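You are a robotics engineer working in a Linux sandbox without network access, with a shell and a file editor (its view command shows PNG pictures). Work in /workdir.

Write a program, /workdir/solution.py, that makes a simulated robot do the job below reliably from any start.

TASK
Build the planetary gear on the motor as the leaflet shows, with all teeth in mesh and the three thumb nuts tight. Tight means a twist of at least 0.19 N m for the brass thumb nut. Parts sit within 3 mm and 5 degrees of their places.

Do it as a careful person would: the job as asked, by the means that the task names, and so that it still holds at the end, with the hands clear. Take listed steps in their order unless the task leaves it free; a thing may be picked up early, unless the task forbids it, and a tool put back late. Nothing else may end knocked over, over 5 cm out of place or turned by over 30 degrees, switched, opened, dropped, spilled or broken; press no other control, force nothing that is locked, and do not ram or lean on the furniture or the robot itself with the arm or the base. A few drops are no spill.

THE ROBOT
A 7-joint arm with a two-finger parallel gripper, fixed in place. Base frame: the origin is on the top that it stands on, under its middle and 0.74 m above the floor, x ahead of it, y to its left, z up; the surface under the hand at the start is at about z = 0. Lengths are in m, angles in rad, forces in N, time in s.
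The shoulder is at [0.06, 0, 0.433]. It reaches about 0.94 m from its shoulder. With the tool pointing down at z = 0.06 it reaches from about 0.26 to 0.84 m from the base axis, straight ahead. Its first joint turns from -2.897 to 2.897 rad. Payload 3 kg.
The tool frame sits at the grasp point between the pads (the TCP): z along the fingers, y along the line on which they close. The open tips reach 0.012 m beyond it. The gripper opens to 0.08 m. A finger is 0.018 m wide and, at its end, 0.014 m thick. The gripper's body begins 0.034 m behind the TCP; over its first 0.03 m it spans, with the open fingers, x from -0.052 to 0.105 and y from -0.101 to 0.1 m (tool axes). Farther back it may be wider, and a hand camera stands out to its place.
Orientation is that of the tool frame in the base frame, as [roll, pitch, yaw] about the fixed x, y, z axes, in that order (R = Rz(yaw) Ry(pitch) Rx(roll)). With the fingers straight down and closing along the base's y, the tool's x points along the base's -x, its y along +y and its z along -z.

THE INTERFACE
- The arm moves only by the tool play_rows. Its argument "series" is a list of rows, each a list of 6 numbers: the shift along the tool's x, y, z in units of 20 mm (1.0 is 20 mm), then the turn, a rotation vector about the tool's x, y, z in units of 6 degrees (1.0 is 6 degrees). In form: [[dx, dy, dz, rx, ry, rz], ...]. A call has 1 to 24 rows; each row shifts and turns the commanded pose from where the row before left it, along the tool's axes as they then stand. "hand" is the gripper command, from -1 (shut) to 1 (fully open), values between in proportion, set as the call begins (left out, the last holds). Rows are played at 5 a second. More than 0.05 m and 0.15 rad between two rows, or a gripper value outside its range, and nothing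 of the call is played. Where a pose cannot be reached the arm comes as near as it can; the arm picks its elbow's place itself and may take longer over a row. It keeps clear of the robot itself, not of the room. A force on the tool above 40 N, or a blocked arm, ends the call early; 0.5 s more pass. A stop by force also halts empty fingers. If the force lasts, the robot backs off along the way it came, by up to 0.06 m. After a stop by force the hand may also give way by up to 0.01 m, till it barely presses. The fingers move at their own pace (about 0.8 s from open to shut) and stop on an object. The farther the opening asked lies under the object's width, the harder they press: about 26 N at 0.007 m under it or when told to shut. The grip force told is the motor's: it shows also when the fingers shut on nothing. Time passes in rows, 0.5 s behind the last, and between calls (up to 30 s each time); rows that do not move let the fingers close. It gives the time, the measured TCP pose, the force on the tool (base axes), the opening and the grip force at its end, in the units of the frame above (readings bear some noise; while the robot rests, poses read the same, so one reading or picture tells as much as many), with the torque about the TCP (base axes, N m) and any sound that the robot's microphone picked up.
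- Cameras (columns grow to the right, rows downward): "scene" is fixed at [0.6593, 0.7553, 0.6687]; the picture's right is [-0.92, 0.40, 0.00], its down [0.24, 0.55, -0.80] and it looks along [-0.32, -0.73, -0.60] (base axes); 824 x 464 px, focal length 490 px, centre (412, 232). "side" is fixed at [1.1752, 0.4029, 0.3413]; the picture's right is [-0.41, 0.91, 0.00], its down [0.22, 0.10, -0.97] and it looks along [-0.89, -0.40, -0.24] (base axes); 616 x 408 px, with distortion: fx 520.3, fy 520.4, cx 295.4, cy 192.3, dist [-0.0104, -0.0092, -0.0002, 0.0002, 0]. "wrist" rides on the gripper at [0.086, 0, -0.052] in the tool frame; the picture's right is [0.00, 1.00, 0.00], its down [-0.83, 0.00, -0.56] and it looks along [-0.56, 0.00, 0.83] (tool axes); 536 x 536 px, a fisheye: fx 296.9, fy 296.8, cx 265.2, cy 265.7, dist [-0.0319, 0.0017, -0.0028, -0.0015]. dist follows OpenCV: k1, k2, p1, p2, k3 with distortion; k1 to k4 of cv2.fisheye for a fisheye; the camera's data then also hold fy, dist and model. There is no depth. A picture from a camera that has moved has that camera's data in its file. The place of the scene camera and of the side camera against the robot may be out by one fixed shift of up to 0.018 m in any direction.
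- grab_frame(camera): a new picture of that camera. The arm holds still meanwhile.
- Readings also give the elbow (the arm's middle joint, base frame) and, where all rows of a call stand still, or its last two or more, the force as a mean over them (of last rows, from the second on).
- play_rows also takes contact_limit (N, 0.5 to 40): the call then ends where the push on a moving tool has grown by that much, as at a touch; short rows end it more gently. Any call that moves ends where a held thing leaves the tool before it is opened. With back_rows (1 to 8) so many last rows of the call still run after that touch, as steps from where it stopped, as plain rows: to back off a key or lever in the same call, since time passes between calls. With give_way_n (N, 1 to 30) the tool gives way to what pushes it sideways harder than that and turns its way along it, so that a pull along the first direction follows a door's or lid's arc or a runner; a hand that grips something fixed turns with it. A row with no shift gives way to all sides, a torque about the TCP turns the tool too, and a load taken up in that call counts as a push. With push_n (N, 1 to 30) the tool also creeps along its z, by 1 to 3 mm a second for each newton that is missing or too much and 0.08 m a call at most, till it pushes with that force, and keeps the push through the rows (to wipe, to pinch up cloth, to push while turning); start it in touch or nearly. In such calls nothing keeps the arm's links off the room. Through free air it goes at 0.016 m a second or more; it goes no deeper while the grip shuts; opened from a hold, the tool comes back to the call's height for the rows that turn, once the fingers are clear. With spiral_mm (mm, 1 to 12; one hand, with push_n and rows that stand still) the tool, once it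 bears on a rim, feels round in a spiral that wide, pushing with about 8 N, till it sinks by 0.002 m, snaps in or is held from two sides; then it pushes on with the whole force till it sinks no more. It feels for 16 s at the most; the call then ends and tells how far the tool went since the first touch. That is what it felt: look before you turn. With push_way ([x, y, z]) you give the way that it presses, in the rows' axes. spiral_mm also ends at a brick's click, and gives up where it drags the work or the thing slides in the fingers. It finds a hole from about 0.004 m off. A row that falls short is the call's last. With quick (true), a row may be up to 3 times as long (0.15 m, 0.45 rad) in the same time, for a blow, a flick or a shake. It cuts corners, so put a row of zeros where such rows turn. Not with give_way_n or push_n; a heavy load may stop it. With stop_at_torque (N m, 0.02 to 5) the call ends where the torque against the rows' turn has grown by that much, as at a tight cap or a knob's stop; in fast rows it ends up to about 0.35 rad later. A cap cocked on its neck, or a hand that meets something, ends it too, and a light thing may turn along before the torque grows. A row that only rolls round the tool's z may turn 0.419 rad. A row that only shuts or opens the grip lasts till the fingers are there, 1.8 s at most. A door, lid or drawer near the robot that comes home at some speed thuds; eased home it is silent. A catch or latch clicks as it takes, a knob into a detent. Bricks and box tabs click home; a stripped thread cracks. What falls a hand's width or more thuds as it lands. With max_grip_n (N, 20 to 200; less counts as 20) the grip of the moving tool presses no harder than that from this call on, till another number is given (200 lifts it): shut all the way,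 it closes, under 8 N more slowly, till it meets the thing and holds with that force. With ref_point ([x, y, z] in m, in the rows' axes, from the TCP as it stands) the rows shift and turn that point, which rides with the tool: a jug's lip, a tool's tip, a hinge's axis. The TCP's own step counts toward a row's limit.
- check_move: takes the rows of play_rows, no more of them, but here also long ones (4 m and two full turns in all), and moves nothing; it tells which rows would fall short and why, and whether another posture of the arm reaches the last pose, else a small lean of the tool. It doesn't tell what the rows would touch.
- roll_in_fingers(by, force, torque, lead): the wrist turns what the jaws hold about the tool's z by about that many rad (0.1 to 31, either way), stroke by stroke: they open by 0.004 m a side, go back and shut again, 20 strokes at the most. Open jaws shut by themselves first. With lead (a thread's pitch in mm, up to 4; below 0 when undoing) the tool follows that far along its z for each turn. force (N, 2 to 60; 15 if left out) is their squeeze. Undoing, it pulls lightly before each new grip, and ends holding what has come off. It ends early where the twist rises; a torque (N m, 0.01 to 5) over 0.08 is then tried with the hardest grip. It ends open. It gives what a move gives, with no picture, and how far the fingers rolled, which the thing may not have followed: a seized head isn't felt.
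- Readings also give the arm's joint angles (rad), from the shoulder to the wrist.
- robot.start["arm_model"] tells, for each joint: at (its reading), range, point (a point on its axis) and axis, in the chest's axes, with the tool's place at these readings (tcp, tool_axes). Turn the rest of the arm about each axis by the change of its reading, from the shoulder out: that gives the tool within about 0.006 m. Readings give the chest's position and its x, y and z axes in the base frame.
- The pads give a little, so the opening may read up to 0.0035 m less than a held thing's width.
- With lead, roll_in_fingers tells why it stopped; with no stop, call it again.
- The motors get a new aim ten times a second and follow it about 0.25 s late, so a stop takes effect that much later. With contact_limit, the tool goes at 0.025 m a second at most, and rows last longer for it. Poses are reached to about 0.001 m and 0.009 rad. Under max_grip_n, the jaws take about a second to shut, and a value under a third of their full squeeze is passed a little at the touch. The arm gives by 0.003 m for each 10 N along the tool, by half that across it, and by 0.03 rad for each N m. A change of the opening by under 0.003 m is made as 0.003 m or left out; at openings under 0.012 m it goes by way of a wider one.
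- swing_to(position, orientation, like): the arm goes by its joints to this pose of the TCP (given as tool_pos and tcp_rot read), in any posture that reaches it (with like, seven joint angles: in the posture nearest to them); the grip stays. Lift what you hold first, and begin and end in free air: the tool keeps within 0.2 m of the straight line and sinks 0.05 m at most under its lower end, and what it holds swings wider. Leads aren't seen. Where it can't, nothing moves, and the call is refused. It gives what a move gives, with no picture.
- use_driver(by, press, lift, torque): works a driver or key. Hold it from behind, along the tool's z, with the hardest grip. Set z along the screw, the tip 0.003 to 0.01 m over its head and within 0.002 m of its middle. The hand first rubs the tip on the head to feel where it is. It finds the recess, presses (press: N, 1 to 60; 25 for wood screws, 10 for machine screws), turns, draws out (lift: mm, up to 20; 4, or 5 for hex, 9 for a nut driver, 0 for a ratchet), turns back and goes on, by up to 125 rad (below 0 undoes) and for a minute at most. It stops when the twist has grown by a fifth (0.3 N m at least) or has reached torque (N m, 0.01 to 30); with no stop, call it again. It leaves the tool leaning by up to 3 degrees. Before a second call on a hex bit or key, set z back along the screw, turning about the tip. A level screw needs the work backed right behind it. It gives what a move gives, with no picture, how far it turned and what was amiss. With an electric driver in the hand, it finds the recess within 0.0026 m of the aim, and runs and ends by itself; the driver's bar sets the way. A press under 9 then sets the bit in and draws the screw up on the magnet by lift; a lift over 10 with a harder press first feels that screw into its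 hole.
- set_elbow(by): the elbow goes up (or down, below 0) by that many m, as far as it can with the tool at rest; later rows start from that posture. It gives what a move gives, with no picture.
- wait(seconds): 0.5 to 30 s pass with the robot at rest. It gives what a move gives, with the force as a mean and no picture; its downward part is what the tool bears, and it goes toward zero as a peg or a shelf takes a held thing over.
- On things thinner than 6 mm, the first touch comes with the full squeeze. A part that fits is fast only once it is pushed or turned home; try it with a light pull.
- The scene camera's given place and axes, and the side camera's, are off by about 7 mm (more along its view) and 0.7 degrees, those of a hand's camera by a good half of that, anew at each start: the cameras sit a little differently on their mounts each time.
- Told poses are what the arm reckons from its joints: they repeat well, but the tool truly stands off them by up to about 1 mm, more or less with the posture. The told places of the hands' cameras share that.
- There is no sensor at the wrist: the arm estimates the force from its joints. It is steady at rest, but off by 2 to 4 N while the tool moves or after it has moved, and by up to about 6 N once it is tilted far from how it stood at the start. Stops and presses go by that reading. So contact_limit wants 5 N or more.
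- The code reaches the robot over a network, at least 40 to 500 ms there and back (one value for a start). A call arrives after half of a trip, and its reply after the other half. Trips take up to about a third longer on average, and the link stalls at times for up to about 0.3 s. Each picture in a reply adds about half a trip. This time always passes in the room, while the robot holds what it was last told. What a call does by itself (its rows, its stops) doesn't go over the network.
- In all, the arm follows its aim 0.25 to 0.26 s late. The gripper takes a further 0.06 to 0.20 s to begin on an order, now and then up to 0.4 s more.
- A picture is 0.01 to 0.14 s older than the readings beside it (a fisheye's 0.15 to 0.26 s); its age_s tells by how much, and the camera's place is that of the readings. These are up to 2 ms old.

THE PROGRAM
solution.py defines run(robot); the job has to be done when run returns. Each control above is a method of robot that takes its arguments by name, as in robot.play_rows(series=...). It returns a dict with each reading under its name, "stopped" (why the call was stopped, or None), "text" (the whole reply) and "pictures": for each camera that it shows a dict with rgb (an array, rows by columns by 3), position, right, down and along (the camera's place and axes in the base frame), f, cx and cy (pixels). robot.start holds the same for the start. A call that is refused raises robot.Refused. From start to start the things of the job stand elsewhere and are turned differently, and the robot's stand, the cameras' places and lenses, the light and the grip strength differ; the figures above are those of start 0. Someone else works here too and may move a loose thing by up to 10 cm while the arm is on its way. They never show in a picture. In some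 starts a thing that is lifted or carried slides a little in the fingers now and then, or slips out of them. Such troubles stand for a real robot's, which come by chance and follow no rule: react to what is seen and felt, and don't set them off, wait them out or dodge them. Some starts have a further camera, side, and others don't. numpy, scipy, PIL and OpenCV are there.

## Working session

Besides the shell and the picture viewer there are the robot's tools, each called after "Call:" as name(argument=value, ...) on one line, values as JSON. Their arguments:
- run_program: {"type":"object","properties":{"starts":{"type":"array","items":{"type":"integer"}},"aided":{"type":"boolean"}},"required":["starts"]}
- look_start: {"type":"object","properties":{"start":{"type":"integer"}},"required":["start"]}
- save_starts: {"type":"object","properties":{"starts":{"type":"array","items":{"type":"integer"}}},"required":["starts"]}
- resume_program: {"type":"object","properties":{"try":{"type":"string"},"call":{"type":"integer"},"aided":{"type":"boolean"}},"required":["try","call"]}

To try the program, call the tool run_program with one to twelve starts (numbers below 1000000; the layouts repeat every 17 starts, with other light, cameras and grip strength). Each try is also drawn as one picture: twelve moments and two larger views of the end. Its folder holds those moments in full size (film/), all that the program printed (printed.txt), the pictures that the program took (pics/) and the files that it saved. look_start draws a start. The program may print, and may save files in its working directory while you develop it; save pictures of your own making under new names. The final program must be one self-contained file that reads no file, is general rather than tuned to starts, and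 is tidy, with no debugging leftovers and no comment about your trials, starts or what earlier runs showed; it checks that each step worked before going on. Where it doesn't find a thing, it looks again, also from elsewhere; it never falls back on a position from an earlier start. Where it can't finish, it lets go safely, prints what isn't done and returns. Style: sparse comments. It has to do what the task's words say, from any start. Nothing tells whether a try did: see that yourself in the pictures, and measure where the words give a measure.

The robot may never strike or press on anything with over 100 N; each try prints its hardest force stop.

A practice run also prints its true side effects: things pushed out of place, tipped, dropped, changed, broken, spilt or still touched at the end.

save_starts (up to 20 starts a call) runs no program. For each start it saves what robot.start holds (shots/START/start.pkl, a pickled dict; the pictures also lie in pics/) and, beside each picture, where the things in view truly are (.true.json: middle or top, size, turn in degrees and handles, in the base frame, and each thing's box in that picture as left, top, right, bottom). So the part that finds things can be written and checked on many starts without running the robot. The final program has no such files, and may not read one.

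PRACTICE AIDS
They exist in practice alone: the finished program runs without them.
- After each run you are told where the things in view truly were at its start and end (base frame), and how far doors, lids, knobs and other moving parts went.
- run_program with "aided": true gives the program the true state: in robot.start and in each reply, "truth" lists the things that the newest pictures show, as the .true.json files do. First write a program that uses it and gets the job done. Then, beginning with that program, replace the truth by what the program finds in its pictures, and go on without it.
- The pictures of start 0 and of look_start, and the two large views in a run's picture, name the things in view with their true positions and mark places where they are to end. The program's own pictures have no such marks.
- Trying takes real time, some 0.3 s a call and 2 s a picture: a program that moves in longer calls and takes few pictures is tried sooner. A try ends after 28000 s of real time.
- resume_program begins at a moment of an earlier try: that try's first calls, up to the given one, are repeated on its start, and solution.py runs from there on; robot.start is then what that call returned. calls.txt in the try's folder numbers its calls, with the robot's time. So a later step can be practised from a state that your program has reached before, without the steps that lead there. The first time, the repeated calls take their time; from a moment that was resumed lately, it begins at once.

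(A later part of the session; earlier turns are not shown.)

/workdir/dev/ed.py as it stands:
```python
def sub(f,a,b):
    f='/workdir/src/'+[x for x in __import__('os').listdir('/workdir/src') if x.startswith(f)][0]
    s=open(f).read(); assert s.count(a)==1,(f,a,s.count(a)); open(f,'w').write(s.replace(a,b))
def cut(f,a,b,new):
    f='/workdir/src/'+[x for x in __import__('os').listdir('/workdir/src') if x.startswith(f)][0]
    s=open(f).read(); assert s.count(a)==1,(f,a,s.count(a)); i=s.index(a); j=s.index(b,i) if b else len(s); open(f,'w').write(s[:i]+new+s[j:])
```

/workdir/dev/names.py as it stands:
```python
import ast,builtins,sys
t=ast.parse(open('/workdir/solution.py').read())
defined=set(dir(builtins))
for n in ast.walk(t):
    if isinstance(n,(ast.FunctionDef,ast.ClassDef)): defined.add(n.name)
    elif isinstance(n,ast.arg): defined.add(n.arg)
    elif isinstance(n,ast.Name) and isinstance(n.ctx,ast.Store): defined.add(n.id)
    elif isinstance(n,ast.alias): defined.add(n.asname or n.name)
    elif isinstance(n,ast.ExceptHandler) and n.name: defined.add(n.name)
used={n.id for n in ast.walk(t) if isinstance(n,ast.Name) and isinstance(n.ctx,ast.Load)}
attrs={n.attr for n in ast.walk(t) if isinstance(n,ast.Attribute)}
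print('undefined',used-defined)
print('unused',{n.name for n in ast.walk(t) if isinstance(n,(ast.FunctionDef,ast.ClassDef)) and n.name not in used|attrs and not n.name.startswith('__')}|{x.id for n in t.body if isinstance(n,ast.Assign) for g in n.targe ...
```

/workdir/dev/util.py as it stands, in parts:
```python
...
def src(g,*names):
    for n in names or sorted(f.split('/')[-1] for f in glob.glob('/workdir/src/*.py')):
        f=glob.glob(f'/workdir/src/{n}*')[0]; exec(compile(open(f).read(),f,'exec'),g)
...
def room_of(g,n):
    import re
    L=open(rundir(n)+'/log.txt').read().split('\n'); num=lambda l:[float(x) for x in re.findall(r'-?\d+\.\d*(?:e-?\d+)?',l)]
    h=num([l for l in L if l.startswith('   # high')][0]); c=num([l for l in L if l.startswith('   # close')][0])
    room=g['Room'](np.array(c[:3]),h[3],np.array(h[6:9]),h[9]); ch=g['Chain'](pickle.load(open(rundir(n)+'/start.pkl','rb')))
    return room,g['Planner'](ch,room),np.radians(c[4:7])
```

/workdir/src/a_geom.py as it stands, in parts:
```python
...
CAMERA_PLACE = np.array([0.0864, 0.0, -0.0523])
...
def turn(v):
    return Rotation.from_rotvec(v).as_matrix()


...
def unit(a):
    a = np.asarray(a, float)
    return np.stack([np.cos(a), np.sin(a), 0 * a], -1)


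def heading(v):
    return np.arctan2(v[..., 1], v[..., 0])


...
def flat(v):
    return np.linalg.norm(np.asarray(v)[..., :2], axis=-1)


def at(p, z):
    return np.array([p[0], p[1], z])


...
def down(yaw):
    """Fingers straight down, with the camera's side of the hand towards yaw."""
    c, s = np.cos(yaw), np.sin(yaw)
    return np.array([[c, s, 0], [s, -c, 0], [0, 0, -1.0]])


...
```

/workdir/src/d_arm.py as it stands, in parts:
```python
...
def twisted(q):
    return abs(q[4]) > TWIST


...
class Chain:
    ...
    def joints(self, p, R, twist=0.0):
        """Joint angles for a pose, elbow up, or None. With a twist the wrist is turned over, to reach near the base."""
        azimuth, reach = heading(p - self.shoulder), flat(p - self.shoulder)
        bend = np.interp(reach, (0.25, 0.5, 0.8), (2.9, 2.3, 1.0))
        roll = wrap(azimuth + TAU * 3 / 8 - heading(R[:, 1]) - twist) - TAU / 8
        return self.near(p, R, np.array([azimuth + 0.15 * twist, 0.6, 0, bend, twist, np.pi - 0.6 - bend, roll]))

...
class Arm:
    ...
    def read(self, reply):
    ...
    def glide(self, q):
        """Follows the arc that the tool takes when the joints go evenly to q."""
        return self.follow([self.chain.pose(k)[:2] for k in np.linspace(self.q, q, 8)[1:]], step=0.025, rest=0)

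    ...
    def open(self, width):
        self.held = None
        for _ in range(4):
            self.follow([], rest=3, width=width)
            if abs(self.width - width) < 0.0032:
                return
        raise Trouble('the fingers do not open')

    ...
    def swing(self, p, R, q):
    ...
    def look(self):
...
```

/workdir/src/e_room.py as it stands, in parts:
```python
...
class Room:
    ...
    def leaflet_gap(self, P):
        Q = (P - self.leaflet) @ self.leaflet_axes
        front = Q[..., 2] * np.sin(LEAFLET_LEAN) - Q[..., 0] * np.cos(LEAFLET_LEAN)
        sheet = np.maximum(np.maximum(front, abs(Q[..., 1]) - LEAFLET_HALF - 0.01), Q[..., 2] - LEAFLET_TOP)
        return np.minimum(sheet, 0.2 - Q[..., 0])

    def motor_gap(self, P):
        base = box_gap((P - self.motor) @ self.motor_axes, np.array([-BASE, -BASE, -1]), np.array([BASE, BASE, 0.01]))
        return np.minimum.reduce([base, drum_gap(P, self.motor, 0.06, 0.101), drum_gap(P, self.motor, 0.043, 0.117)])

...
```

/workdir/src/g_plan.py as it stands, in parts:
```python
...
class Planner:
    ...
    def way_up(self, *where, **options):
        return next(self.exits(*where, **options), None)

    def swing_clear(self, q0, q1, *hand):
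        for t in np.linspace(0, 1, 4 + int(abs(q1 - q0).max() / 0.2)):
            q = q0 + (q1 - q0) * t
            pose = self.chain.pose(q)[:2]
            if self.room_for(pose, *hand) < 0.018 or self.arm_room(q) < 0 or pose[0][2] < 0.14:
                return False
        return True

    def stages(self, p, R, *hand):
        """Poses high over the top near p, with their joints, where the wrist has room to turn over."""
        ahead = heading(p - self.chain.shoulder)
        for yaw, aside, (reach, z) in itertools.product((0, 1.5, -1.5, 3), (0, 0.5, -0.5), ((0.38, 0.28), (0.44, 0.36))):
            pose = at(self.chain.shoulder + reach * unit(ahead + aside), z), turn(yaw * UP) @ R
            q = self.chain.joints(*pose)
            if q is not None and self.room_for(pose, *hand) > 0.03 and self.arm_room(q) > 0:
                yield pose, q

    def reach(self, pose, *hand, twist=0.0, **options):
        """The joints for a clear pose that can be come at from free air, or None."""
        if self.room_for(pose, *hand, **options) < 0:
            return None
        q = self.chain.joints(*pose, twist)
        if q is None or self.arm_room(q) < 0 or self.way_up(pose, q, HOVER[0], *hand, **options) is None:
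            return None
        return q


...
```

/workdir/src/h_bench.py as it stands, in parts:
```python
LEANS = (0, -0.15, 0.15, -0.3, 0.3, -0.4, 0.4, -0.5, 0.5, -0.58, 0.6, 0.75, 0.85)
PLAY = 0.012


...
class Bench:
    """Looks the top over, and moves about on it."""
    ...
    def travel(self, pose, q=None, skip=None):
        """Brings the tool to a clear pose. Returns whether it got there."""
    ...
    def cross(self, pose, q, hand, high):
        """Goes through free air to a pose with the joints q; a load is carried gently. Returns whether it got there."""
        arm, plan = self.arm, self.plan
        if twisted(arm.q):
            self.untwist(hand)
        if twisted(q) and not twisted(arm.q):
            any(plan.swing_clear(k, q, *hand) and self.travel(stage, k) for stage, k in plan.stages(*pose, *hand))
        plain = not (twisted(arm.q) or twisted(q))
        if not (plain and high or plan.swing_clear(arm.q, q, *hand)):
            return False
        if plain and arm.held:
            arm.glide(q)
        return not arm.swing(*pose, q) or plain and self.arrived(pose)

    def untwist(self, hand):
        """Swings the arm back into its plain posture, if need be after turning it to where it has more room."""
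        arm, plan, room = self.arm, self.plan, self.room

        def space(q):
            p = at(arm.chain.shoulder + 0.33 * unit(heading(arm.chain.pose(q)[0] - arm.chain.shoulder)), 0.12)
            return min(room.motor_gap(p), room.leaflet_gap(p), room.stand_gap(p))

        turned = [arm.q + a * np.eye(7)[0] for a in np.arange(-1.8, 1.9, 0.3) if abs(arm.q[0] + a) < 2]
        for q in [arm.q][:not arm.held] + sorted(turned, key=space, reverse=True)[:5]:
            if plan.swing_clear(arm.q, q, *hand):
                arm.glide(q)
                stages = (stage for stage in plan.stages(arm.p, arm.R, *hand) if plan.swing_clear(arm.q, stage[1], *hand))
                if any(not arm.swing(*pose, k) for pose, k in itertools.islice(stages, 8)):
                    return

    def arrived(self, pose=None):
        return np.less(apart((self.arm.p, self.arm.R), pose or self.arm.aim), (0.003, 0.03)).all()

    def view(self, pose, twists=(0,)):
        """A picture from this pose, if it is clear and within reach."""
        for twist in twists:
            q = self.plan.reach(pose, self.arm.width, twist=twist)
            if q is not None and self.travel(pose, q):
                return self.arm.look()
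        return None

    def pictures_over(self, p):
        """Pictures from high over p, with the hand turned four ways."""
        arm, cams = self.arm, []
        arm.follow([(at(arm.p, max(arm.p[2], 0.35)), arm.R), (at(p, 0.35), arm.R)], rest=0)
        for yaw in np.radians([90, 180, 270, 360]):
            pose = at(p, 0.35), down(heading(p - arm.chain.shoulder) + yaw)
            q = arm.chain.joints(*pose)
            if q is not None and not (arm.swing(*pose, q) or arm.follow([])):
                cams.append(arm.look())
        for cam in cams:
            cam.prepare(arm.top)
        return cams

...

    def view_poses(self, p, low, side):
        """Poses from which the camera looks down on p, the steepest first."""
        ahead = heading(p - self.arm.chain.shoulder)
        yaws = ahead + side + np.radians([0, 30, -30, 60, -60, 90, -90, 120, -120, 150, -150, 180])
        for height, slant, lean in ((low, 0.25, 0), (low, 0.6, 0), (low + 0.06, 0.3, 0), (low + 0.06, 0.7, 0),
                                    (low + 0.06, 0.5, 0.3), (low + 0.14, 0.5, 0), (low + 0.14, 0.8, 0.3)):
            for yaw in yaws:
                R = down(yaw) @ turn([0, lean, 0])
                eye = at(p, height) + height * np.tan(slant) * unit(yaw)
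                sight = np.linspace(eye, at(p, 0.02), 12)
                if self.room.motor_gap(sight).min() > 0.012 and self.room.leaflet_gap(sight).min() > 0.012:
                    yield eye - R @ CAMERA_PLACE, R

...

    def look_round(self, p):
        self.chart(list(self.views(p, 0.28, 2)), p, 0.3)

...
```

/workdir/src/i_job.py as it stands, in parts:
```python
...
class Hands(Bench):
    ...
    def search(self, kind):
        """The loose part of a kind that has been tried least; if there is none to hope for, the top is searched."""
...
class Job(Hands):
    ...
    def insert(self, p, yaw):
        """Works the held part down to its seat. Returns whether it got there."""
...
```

Call:
run_program(starts=[102,108,40,17], aided=true)

```text
start 102: the program ran to its end; ended at 3472 s after 1325 calls; force stops 0; side effects: none; picture: runs/025_start102/film.png
truly, at the start (base frame, m): sun gear middle [0.316, -0.211, 0.009], turned 52.0 degrees; ring gear middle [0.435, 0.219, 0.009], turned 69.0 degrees; retainer middle [0.554, 0.32, 0.005], turned 36.0 degrees; brass bush middle [0.462, -0.101, 0.01], turned 77.0 degrees; planet gear middle [0.504, 0.096, 0.009], turned -175.0 degrees; brass bush middle [0.346, -0.138, 0.01], turned 117.0 degrees; planet gear middle [0.023, -0.267, 0.009], turned 117.0 degrees; brass bush middle [0.235, -0.105, 0.01], turned -149.0 degrees; planet gear middle [0.17, 0.067, 0.009], turned -121.0 degrees; brass thumb nut middle [0.403, -0.137, 0.007], turned -133.0 degrees; brass thumb nut middle [0.197, -0.169, 0.007], turned -7.0 degrees; brass thumb nut middle [0.235, -0.306, 0.007], turned -136.0 degrees; sticky notes middle [0.269, -0.622, 0.005], turned -142.0 degrees
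truly, at the end (base frame, m): sun gear middle [0.316, -0.211, 0.009], turned 52.0 degrees; ring gear middle [0.435, 0.219, 0.009], turned 69.0 degrees; retainer middle [0.554, 0.32, 0.005], turned 36.0 degrees; brass bush middle [0.462, -0.101, 0.01], turned 77.0 degrees; planet gear middle [0.568, 0.137, 0.009], turned -180.0 degrees; brass bush middle [0.346, -0.138, 0.01], turned 117.0 degrees; planet gear middle [0.023, -0.267, 0.009], turned 117.0 degrees; brass bush middle [0.267, -0.382, 0.01], turned 179.0 degrees; planet gear middle [0.157, 0.017, 0.009], turned -116.0 degrees; brass thumb nut middle [0.403, -0.137, 0.007], turned -133.0 degrees; brass thumb nut middle [0.197, -0.169, 0.007], turned -7.0 degrees; brass thumb nut middle [0.235, -0.306, 0.007], turned -136.0 degrees; sticky notes middle [0.269, -0.622, 0.005], turned -142.0 degrees; leaflet middle [0.637, -0.213, 0.133], turned -131.0 degrees

start 108: the program ran to its end; ended at 331 s after 155 calls; force stops 0; side effects: none; picture: runs/025_start108/film.png
truly, at the start (base frame, m): sun gear middle [0.468, 0.353, 0.009], turned 66.0 degrees; ring gear middle [0.243, 0.139, 0.009], turned 41.0 degrees; retainer middle [0.286, -0.057, 0.005], turned -36.0 degrees; brass bush middle [0.48, 0.585, 0.01], turned 93.0 degrees; planet gear middle [0.758, 0.349, 0.009], turned 41.0 degrees; brass bush middle [0.419, 0.095, 0.01], turned 2.0 degrees; planet gear middle [0.485, 0.209, 0.009], turned -96.0 degrees; brass bush middle [0.369, 0.436, 0.01], turned -161.0 degrees; planet gear middle [0.552, 0.299, 0.009], turned -170.0 degrees; brass thumb nut middle [0.177, 0.213, 0.007], turned -56.0 degrees; brass thumb nut middle [0.465, 0.444, 0.007], turned 130.0 degrees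; brass thumb nut middle [0.556, 0.507, 0.007], turned -179.0 degrees
truly, at the end (base frame, m): sun gear middle [0.468, 0.353, 0.009], turned 66.0 degrees; ring gear middle [0.492, -0.014, 0.009], turned 128.0 degrees; retainer middle [0.409, -0.126, 0.005], turned 9.0 degrees; brass bush middle [0.48, 0.585, 0.01], turned 93.0 degrees; planet gear middle [0.758, 0.349, 0.009], turned 41.0 degrees; brass bush middle [0.419, 0.095, 0.01], turned 2.0 degrees; planet gear middle [0.485, 0.209, 0.009], turned -96.0 degrees; brass bush middle [0.369, 0.436, 0.01], turned -161.0 degrees; planet gear middle [0.552, 0.299, 0.009], turned -170.0 degrees; brass thumb nut middle [0.239, 0.164, 0.007], turned -79.0 degrees; brass thumb nut middle [0.465, 0.444, 0.007], turned 130.0 degrees; brass thumb nut middle [0.556, 0.507, 0.007], turned -179.0 degrees; leaflet middle [0.177, 0.452, 0.133], turned 52.0 degrees

start 40: the program ran to its end; ended at 373 s after 298 calls; force stops 0; side effects: none; picture: runs/025_start40/film.png
truly, at the start (base frame, m): sun gear middle [0.468, 0.353, 0.009], turned 66.0 degrees; ring gear middle [0.243, 0.139, 0.009], turned 41.0 degrees; retainer middle [0.286, -0.057, 0.005], turned -36.0 degrees; brass bush middle [0.48, 0.585, 0.01], turned 93.0 degrees; planet gear middle [0.758, 0.349, 0.009], turned 41.0 degrees; brass bush middle [0.419, 0.095, 0.01], turned 2.0 degrees; planet gear middle [0.485, 0.209, 0.009], turned -96.0 degrees; brass bush middle [0.369, 0.436, 0.01], turned -161.0 degrees; planet gear middle [0.552, 0.299, 0.009], turned -170.0 degrees; brass thumb nut middle [0.177, 0.213, 0.007], turned -56.0 degrees; brass thumb nut middle [0.465, 0.444, 0.007], turned 130.0 degrees; brass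 thumb nut middle [0.556, 0.507, 0.007], turned -179.0 degrees; leaflet middle [0.177, 0.452, 0.133], turned 52.0 degrees
truly, at the end (base frame, m): sun gear middle [0.468, 0.353, 0.009], turned 66.0 degrees; ring gear middle [0.531, 0.045, 0.009], turned -44.0 degrees; retainer middle [0.448, -0.106, 0.005], turned 14.0 degrees; brass bush middle [0.48, 0.585, 0.01], turned 93.0 degrees; planet gear middle [0.758, 0.349, 0.009], turned 41.0 degrees; brass bush middle [0.419, 0.095, 0.01], turned 2.0 degrees; planet gear middle [0.485, 0.209, 0.009], turned -96.0 degrees; brass bush middle [0.369, 0.436, 0.01], turned -161.0 degrees; planet gear middle [0.552, 0.299, 0.009], turned -170.0 degrees; brass thumb nut middle [0.319, 0.108, 0.007], turned -100.0 degrees; brass thumb nut middle [0.465, 0.444, 0.007], turned 130.0 degrees; brass thumb nut middle [0.556, 0.507, 0.007], turned -179.0 degrees

start 17: the program ran to its end; ended at 675 s after 293 calls; force stops 0; side effects: none; picture: runs/025_start17/film.png
truly, at the start (base frame, m): sun gear middle [0.316, -0.211, 0.009], turned 52.0 degrees; ring gear middle [0.435, 0.219, 0.009], turned 69.0 degrees; retainer middle [0.554, 0.32, 0.005], turned 36.0 degrees; brass bush middle [0.462, -0.101, 0.01], turned 77.0 degrees; planet gear middle [0.504, 0.096, 0.009], turned -175.0 degrees; brass bush middle [0.346, -0.138, 0.01], turned 117.0 degrees; planet gear middle [0.023, -0.267, 0.009], turned 117.0 degrees; brass bush middle [0.235, -0.105, 0.01], turned -149.0 degrees; planet gear middle [0.17, 0.067, 0.009], turned -121.0 degrees; brass thumb nut middle [0.403, -0.137, 0.007], turned -133.0 degrees; brass thumb nut middle [0.197, -0.169, 0.007], turned -7.0 degrees; brass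 thumb nut middle [0.235, -0.306, 0.007], turned -136.0 degrees
truly, at the end (base frame, m): sun gear middle [0.316, -0.211, 0.009], turned 52.0 degrees; ring gear middle [0.435, 0.219, 0.009], turned 69.0 degrees; retainer middle [0.554, 0.32, 0.005], turned 36.0 degrees; brass bush middle [0.462, -0.101, 0.01], turned 77.0 degrees; planet gear middle [0.504, 0.096, 0.009], turned -175.0 degrees; brass bush middle [0.346, -0.138, 0.01], turned 117.0 degrees; planet gear middle [0.023, -0.267, 0.009], turned 117.0 degrees; brass bush middle [0.167, -0.342, 0.01], turned 172.0 degrees; planet gear middle [0.306, 0.278, 0.009], turned -86.0 degrees; brass thumb nut middle [0.403, -0.137, 0.007], turned -133.0 degrees; brass thumb nut middle [0.268, -0.382, 0.007], turned -25.0 degrees; brass thumb nut middle [0.235, -0.306, 0.007], turned -136.0 degrees; sticky notes middle [0.269, -0.622, 0.005], turned -142.0 degrees; leaflet middle [0.637, -0.213, 0.133], turned -131.0 degrees
```

```bash
cd /workdir/dev; cat > brief.py <<'E'
import sys,re,glob,itertools
a,_,b=sys.argv[1].partition('_'); L=open(glob.glob(f'/workdir/runs/{int(a):03d}_start{b}')[0]+'/log.txt').read().split('\n')
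lo,hi=(int(x) for x in (sys.argv[2:4] or (0,99999))); out=[]; n=0
for l in L:
    w=l.split()
    if not w: continue
    if w[0]!='#': n=int(w[0])
    if not lo<=n<=hi: continue
    if w[0]=='#':
        if len(w)<2: continue
        if w[1]=='=====': out.append(f'\n==({n}) '+' '.join(w[2:]))
        elif w[1]=='grip': out.append(f'G{n}'+''.join(w[2:5]))
        elif w[1] in('inspect','before','gripped'): out.append(f'{w[1][0]}{float(w[-1 if w[1]!="gripped" else -2]):.2f}')
        elif w[1] in('slipped','new','tip','EXC','measured','FETCHED','twist'): out.append('|'+re.sub(r'(\d\.\d{3})\d+',r'\1',' '.join(w[1:]))[:46]+'|')
    elif 'REFUSED' in l: out.append('REF'+('u' if 'untwist' in l else ''))
    elif 'out of reach' in l:
        p=re.search(r' p\[([^\]]*)\]',l)[1].split(','); out.append('SHORT:'+w[3].split('>')[-1]+('B' if 'body' in l else 'J')+'@'+','.join(str(round(float(x))) for x in p))
    elif 'untwist' in l and 'swing' in w[2]: out.append('UNTW')
print(' '.join(k+(f'x{c}' if (c:=len(list(g)))>1 else '') for k,g in itertools.groupby(out)))
E
for s in 108 40 17 102; do echo "--- $s"; python3 brief.py 25_$s 40 9999 | cut -c1-1300; done
```

```text
--- 108
|new bush [0.368 0.437] 31| |new sun [0.469 0.354] 31| |new planet [0.554 0.299] 30| |new nut [0.465 0.444] 29| |new planet [0.485 0.208] 28| |new bush [0.419 0.092] 27| |new nut [0.176 0.212] 25| |new nut [0.556 0.507] 19| |new ring [0.241 0.137] 18| |new bush [0.480 0.586] 14| |new planet [0.762 0.350] 9| |new retainer [ 0.280 -0.063] 6| 
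==(40) ring 0 i0.93 G44(0,0,-3) b0.90 g0.75 |FETCHED True| 
==(61) retainer 1 i0.84 G65(0,0,-2) b0.91 g0.89 i0.82 G84(0,0,5) b0.84 g0.80 |FETCHED True| 
==(97) nut 2 i0.76 G101(-0.4,2.2,0) b0.96 SHORT:takeB@178,213,43 UNTW i0.83 G116(-0.4,-2.2,0) b1.00 SHORT:takeB@178,213,42 UNTW i0.80 G131(-0.5,2.2,0) i0.78 G135(-0.5,-2.2,0) b1.00 g0.95 |slipped Slipped(array([ 0.255, 0.141, 0.166, -| UNTW |new nut [0.238 0.163] 8|
--- 40
|new sun [0.468 0.354] 34| |new bush [0.368 0.438 ] 32| |new planet [0.553 0.299] 31| |new nut [0.465 0.445] 30| |new planet [0.485 0.208] 28| |new bush [0.419 0.093 ] 27| |new nut [0.176 0.213] 25| |new nut [0.556 0.508] 19| |new ring [0.240 0.137] 14| |new bush [0.480 0.586] 14| |new planet [0.761 0.350] 9| |new retainer [ 0.281 -0.062] 6| 
==(40) ring 0 i0.94 G44(0,0,-3) b0.90 g0.89 |FETCHED True| 
==(61) retainer 1 i0.83 G65(0,0,-2) b0.89 g0.87 i0.84 G84(0,0,5) b0.83 g0.78 |FETCHED True| 
==(97) nut 2 i0.74 G101(-0.4,2.2,0) b0.97 SHORT:takeB@179,213,43 UNTW i0.76 G116(-0.4,-2.2,0) b0.95 SHORT:takeB@179,213,43 UNTW i0.79 G131(-0.5,2.2,0) i0.76 G135(-0.5,-2.2,0) b1.00 g0.71 REFux40 SHORT:riseJ@189,231,186 SHORT:riseJ@190,234,187 REFux40 REF SHORT:riseJ@191,237,190 SHORT:riseJ@191,240,192 REFux40 REF SHORT:riseJ@192,241,193 SHORT:riseJ@192,244,195 |slipped Slipped(array([ 0.327, 0.072, 0.193, -| SHORT:n2J@326,74,204 UNTW |new nut [0.318 0.108] 8|
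--- 17
|new bush [ 0.462 -0.101] 31| |new planet [0.505 0.096] 30| |new nut [ 0.403 -0.137] 29| |new bush [ 0.346 -0.138] 28| |new bush [ 0.233 -0.105] 26| |new nut [ 0.196 -0.169] 23| |new sun [ 0.315 -0.211] 21| |new ring [0.435 0.221] 19| |new nut [ 0.234 -0.306] 15| |new planet [0.166 0.068] 13| |new retainer [0.559 0.313] 10| |new planet [ 0.021 -0.267] 2| 
==(40) planet 0 SHORT:travelB@218,43,147 UNTW SHORT:travelB@225,45,70 UNTW SHORT:travelB@224,45,73 UNTW SHORT:travelB@250,83,86 SHORT:riseB@250,83,86 UNTW SHORT:travelB@249,82,110 UNTW SHORT:travelB@249,83,87 UNTW SHORT:travelB@250,82,110x2 UNTW REFx4 SHORT:travelB@218,63,143 UNTW SHORT:travelB@214,61,156 UNTW SHORT:travelB@218,63,143 UNTW SHORT:travelB@214,61,156 UNTW SHORT:travelB@184,119,144 UNTW SHORT:travelB@181,116,160 UNTW SHORT:travelB@184,119,144 UNTW SHORT:travelB@181,116,160 UNTW SHORT:travelB@222,82,166 UNTW REF SHORT:travelB@229,86,151 UNTW SHORT:travelB@222,82,166 UNTW SHORT:travelB@201,114,165 UNTW REF SHORT:travelB@217,101,169 UNTW REF i1.00 G182(0.85,0,-5) UNTW b1.00 g1.00 i1.00 G205(0,0,-4) b0.97 g0.89 |FETCHED True| 
==(218) bush 1 i0.74 G222(-0.3,0,-1) b0.63 g0.64 i0.79 G243(0,0,3) b0.68 g0.64 |FETCHED True| 
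==(256) nut 2 i0.86 G258(-0.15,0,-1) b1.00 g0.98 i0.82 G279(0,0,3) b0.96 g0.89 |FETCHED True|
--- 102
|new planet [0.505 0.095] 34| |new bush [ 0.463 -0.102] 31| |new nut [ 0.403 -0.138] 28| |new bush [ 0.346 -0.139] 28| |new bush [ 0.233 -0.107] 25| |new ring [0.435 0.220] 20| |new sun [ 0.315 -0.213] 19| |new nut [ 0.196 -0.170] 18| |new planet [0.167 0.066] 13| |new retainer [0.558 0.311] 11| |new nut [ 0.234 -0.308] 10| |new planet [ 0.021 -0.269] 2| 
==(40) planet 0 SHORT:travelB@218,40,149 UNTW SHORT:travelB@226,43,70 UNTW SHORT:travelB@224,42,73 UNTW SHORT:travelB@250,80,87 SHORT:riseB@250,80,87 UNTW SHORT:travelB@251,80,111 UNTW SHORT:travelB@250,80,87 UNTW SHORT:travelB@250,80,111 SHORT:travelB@251,80,111 UNTW SHORT:travelB@231,99,116 UNTW SHORT:travelB@219,93,149 UNTW REFx3 SHORT:travelB@219,61,144 SHORT:riseB@218,62,146 UNTW SHORT:travelB@215,59,157 UNTW SHORT:travelB@219,61,143 UNTW SHORT:travelB@215,59,156 UNTW SHORT:travelB@186,119,146 UNTW SHORT:travelB@183,115,160 UNTW SHORT:travelB@186,118,145 SHORT:riseB@185,117,148 UNTW SHORT:travelB@182,115,160 UNTW SHORT:travelB@223,79,166 UNTW REF SHORT:travelB@230,83,152 UNTW SHORT:travelB@223,79,166 UNTW SHORT:travelB@202,111,165 UNTW REF SHORT:travelB@218,99,170 UNTW REF i0.97 G194(0.85,0,-5) UNTW b0.05 SHORT:travelB@220,40,142 UNTW SHORT:travelB@225,42,68 UNTW SHORT:travelB@225,41,72 UNTW SHORT:travelB@250,78,85 SHORT:riseB@250,78,85 UNTW SHORT:travelB@251,79,107 UNTW SHORT:travelB@250,78,84 UNTW SHORT:travelB@251,78,107 UNTW SHORT:travelB@242,111,86 SHORT:riseB@242,111,86 UNTW SHORT:travelB@242,111,109 UNTW SHORT:travelB@232,98,115 UNTW SHORT:travelB@221,92,147 UNTW REFx3 SHORT:travelB@220,60,143 SHORT:riseB@219,60,146 UNTW SHORT:travelB@216,58,155 UNTW SHORT:travelB@220
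==(386) planet 1 REFx3 i0.98 UNTW REF SHORT:travelB@267,-3,110 UNTW SHORT:travelB@258,-3,142 UNTW REF SHORT:travelB@241,9,167 UNTW REF SHORT:travelB@241,9,167 UNTW REF SHORT:travelB@232,54,166 UNTW REF SHORT:travelB@243,33,169 UNTW REF i0.98 G452(0.85,0,5) UNTW SHORT:travelB@186,22,90 SHORT:travelB@187,22,89 SHORT:travelB@186,21,90 REF SHORT:travelB@267,-3,110 UNTW SHORT:travelB@258,-2,142 UNTW REF SHORT:travelB@241,9,167 UNTW REF SHORT:travelB@241,9,167 UNTW REF SHORT:travelB@232,54,166 UNTW REF SHORT:travelB@244,32,169 UNTW REF i0.98 UNTW REF SHORT:travelB@268,-3,110 UNTW SHORT:travelB@258,-3,142 UNTW REF SHORT:travelB@241,9,167 UNTW REF SHORT:travelB@241,9,167 UNTW REF SHORT:travelB@232,54,166 UNTW REF SHORT:travelB@244,33,169 UNTW REF i0.99 G568(0.85,0,5) UNTW SHORT:travelB@186,21,90x2 SHORT:travelB@187,22,89 REF SHORT:travelB@267,-3,109 UNTW SHORT:travelB@258,-3,141 UNTW REF SHORT:travelB@241,9,167 UNTW REF SHORT:travelB@241,8,167 UNTW REF SHORT:travelB@231,54,166 UNTW REF SHORT:travelB@244,33,169 UNTW REF i0.99 UNTW REF SHORT:travelB@268,-3,110 UNTW SHORT:travelB@259,-3,142 UNTW REF SHORT:travelB@241,9,167 UNTW REF SHORT:travelB@241,9,167 UNTW REF SHORT:travelB@232,54,166 UNTW REF SHORT:travelB@244,33,169 UNTW REF i0.98 G685(0.85,0,5) UNTW SHORT:travelB@187,21,89 SHORT:trav
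==(1287) bush 2 i0.93 G1290(-0.3,0,-1) b0.78 g0.58 i0.91 G1311(0,0,3) b0.87 g0.72 |FETCHED True|
```

```bash
cd /workdir/dev; cat > /tmp/e.py <<'E'
from ed import *
cut('g',"    def stages(self","    def reach(self","""    def unwindings(self, q, *hand):
        \"\"\"Clear ways from a twisted posture in free air to a plain one, each by two sets of joints.\"\"\"
        for aside in sorted(np.arange(-1.8, 1.9, 0.3), key=abs):
            ready = np.r_[q[0] + aside, q[1:3], q[3] - 0.25, q[4], np.copysign(0.45, q[5]), q[6]]
            plain = ready * [1, 1, 1, 1, 0, 1, 1]
            if abs(ready[0]) < 2.2 and self.swing_clear(q, ready, *hand) and self.swing_clear(ready, plain, *hand):
                yield ready, plain

""")
cut('h',"        if twisted(arm.q):\n","        plain = not (twisted","""        for k in next(plan.unwindings(arm.q, *hand), ()) if twisted(arm.q) else ():
            arm.glide(k)
        if twisted(q) and not twisted(arm.q):
            any(self.travel(arm.chain.pose(k)[:2], k) and not arm.swing(*arm.chain.pose(ready)[:2], ready)
                for ready, k in itertools.islice(plan.unwindings(q, *hand), 4))
""")
cut('h',"    def untwist(self","    def arrived(","")
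cut('h',"    def view(self, pose","    def pictures_over","""    def view(self, pose):
        \"\"\"A picture from this pose, if it is clear and within reach.\"\"\"
        q = self.plan.reach(pose, self.arm.width)
        return self.arm.look() if q is not None and self.travel(pose, q) else None

""")
cut('h',"    def view_poses(self","    def look_round","""    def view_poses(self, p, low):
        \"\"\"Poses from which the camera looks down on p, the steepest first.\"\"\"
        ahead = heading(p - self.arm.chain.shoulder)
        yaws = ahead + np.pi + np.radians([0, 30, -30, 60, -60, 90, -90, 120, -120, 150, -150, 180])
        for (more, slant, lean), yaw in itertools.product(VIEWS, yaws):
            R = down(yaw) @ turn([0, lean, 0])
            eye = at(p, low + more) + (low + more) * np.tan(slant) * unit(yaw)
            sight = np.linspace(eye, at(p, 0.02), 12)
            if self.room.motor_gap(sight).min() > 0.012 and self.room.leaflet_gap(sight).min() > 0.012:
                yield eye - R @ CAMERA_PLACE, R

    def views(self, p, low, count):
        \"\"\"Pictures of p from different sides.\"\"\"
        sides = []
        for pose in self.view_poses(p, low):
            cam = all(flat(pose[1][:, 0] - side) > 1.2 for side in sides) and self.view(pose)
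            if cam:
                yield cam
                sides.append(pose[1][:, 0])
            if len(sides) == count:
                return

""")
sub('h',"PLAY = 0.012\n","""# Ways to look at a place: the camera's extra height, the slant of its sight and the tool's lean.
VIEWS = [(0, 0.25, 0), (0, 0.6, 0), (0.06, 0.3, 0), (0.06, 0.7, 0), (0.06, 0.5, 0.3), (0.04, -0.3, 0.6),
         (0.04, -0.5, 0.85), (0.08, -0.6, 0.85), (0.14, 0.5, 0), (0.14, 0.8, 0.3)]
PLAY = 0.012
""")
E
PYTHONPATH=. python3 /tmp/e.py && python3 names.py; cat > t8.py <<'E'
import sys,time; sys.path.insert(0,'/workdir/dev')
from util import *
g={'dbg':lambda *a:None}; src(g); globals().update({k:v for k,v in g.items() if k[0]!='_' and k not in('dbg',)})
class A: pass
for run,ps in (('24_102',[(0.17,0.067),(0.157,0.017),(0.235,-0.105)]),('24_108',[(0.177,0.213)]),('24_105',[(0.217,0.097),(0.095,0.267)]),('24_110',[(0.189,0.132)])):
    room,plan,_=room_of(g,run); b=Bench.__new__(Bench); b.room=room; b.arm=A(); b.arm.chain=plan.chain
    for p in ps:
        o=[]
        for pose in b.view_poses(at(p,0),0.115):
            q=plan.reach(pose,0.04)
            if q is not None: o.append(f"{(pose[0]*1000).round().astype(int).tolist()} l{np.arccos(-pose[1][2,2]):.2f}")
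        print(run,p,len(o),*o[:4])
room,plan,_=room_of(g,'24_108'); q=np.array([0.4034,0.9513,0.0614,2.3676,-2.2275,-0.3411,-0.2279]); pose=plan.chain.pose(q)[:2]
way,e=plan.way_up(pose,q,0.17,0.025); print(way[-1][0],e)
for r,k in plan.unwindings(e,0.025): print(r,plan.chain.pose(r)[0],plan.chain.pose(k)[0])
E
python3 t8.py
```

```text
undefined set()
unused set()
24_102 (0.17, 0.067) 4 [247, 114, 63] l0.60 [299, 146, 96] l0.85 [243, 200, 96] l0.85 [249, -62, 96] l0.85
24_102 (0.157, 0.017) 6 [226, 75, 63] l0.60 [241, -14, 63] l0.60 [223, -62, 56] l0.85 [209, 159, 96] l0.85
24_102 (0.235, -0.105) 16 [284, -134, 63] l0.00 [292, -106, 63] l0.00 [263, -155, 63] l0.00 [312, -151, 63] l0.60
24_108 (0.177, 0.213) 5 [234, 214, 63] l0.00 [227, 186, 63] l0.00 [229, 245, 123] l0.00 [344, 314, 180] l0.30
24_105 (0.217, 0.097) 16 [293, 144, 63] l0.60 [260, 176, 63] l0.60 [307, 100, 63] l0.60 [304, 151, 56] l0.85
24_105 (0.095, 0.267) 20 [102, 324, 63] l0.00 [73, 320, 63] l0.00 [130, 312, 63] l0.00 [148, 289, 63] l0.00
24_110 (0.189, 0.132) 16 [252, 196, 63] l0.60 [211, 219, 63] l0.60 [275, 156, 63] l0.60 [261, 205, 56] l0.85
[0.1794 0.2125 0.17  ] [ 0.1886  0.5041  0.4219  2.5124 -2.7928 -0.526   0.5247]
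[ 0.1886  0.5041  0.4219  2.2624 -2.7928 -0.45    0.5247] [0.3045 0.2854 0.177 ] [0.603  0.3758 0.2947]
[-0.1114  0.5041  0.4219  2.2624 -2.7928 -0.45    0.5247] [0.3779 0.2004 0.177 ] [0.6898 0.1986 0.2947]
[-0.4114  0.5041  0.4219  2.2624 -2.7928 -0.45    0.5247] [0.4229 0.0975 0.177 ] [0.7204 0.0035 0.2947]
[-0.7114  0.5041  0.4219  2.2624 -2.7928 -0.45    0.5247] [ 0.4355 -0.0142  0.177 ] [ 0.6919 -0.1918  0.2947]
[-1.0114  0.5041  0.4219  2.2624 -2.7928 -0.45    0.5247] [ 0.4146 -0.1246  0.177 ] [ 0.607  -0.37    0.2947]
[-1.3114  0.5041  0.4219  2.2624 -2.7928 -0.45    0.5247] [ 0.3619 -0.2238  0.177 ] [ 0.4732 -0.5152  0.2947]
[-1.6114  0.5041  0.4219  2.2624 -2.7928 -0.45    0.5247] [ 0.2823 -0.3031  0.177 ] [ 0.3025 -0.6143  0.2947]
```

```bash
cd /workdir; ls; wc -l src/*.py dev/*.py; cat dev/build.sh; cat dev/e6.py
```

```text
__pycache__
dev
pics
runs
shots
solution.py
src
start0
   107 src/a_geom.py
    23 src/b_colour.py
    70 src/b_edges.py
    85 src/c_motor.py
   183 src/d_arm.py
   158 src/e_room.py
   149 src/f_parts.py
   177 src/g_plan.py
   220 src/h_bench.py
   465 src/i_job.py
    19 dev/brief.py
    51 dev/cam.py
    19 dev/e1.py
    16 dev/e2.py
    49 dev/e3.py
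    15 dev/e4.py
    22 dev/e5.py
    16 dev/e6.py
     6 dev/ed.py
    38 dev/exp1.py
    29 dev/jig0.py
    76 dev/jig1.py
    76 dev/jig2.py
    45 dev/jig3.py
    60 dev/jig4.py
    36 dev/lib0.py
    68 dev/lib1.py
    13 dev/names.py
    19 dev/ov.py
    39 dev/rec.py
    10 dev/show.py
    17 dev/slips.py
    24 dev/t.py
    15 dev/t2.py
    21 dev/t3.py
    19 dev/t4.py
    19 dev/t5.py
    15 dev/t6.py
    15 dev/t7.py
    15 dev/t8.py
    24 dev/tl.py
    56 dev/util.py
   103 dev/vis1.py
  2702 total
#!/bin/bash
# build.sh [extra.py]: the sources, an optional experiment, and the recorder
cd /workdir; cat src/*.py $1 dev/rec.py > solution.py; python3 -m py_compile solution.py && wc -l solution.py


def run(robot):
    job = Job(robot); job.survey(); arm = job.arm
    first = job.search
    for n in range(3):
        part = min((s for s in job.room.parts if s.tries < 5), key=lambda s: flat(s.p - arm.chain.shoulder))
        dbg('=====', part.kind, n)
        job.search = lambda kind: min((s for s in job.room.parts if s.kind == kind), key=lambda s: (s is not part, flat(s.p - arm.p)))
        try:
            job.fetch(part.kind, lambda grip: True)
            dbg('FETCHED', job.check_hold())
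            job.set_down(); job.room.parts[-1].tries = 9
        except (Slipped, Trouble) as e:
            dbg('slipped', repr(e)); arm.go(at(arm.p, arm.p[2] + 0.03)); job.look_round(at(arm.p, 0))
    job.leave()
```

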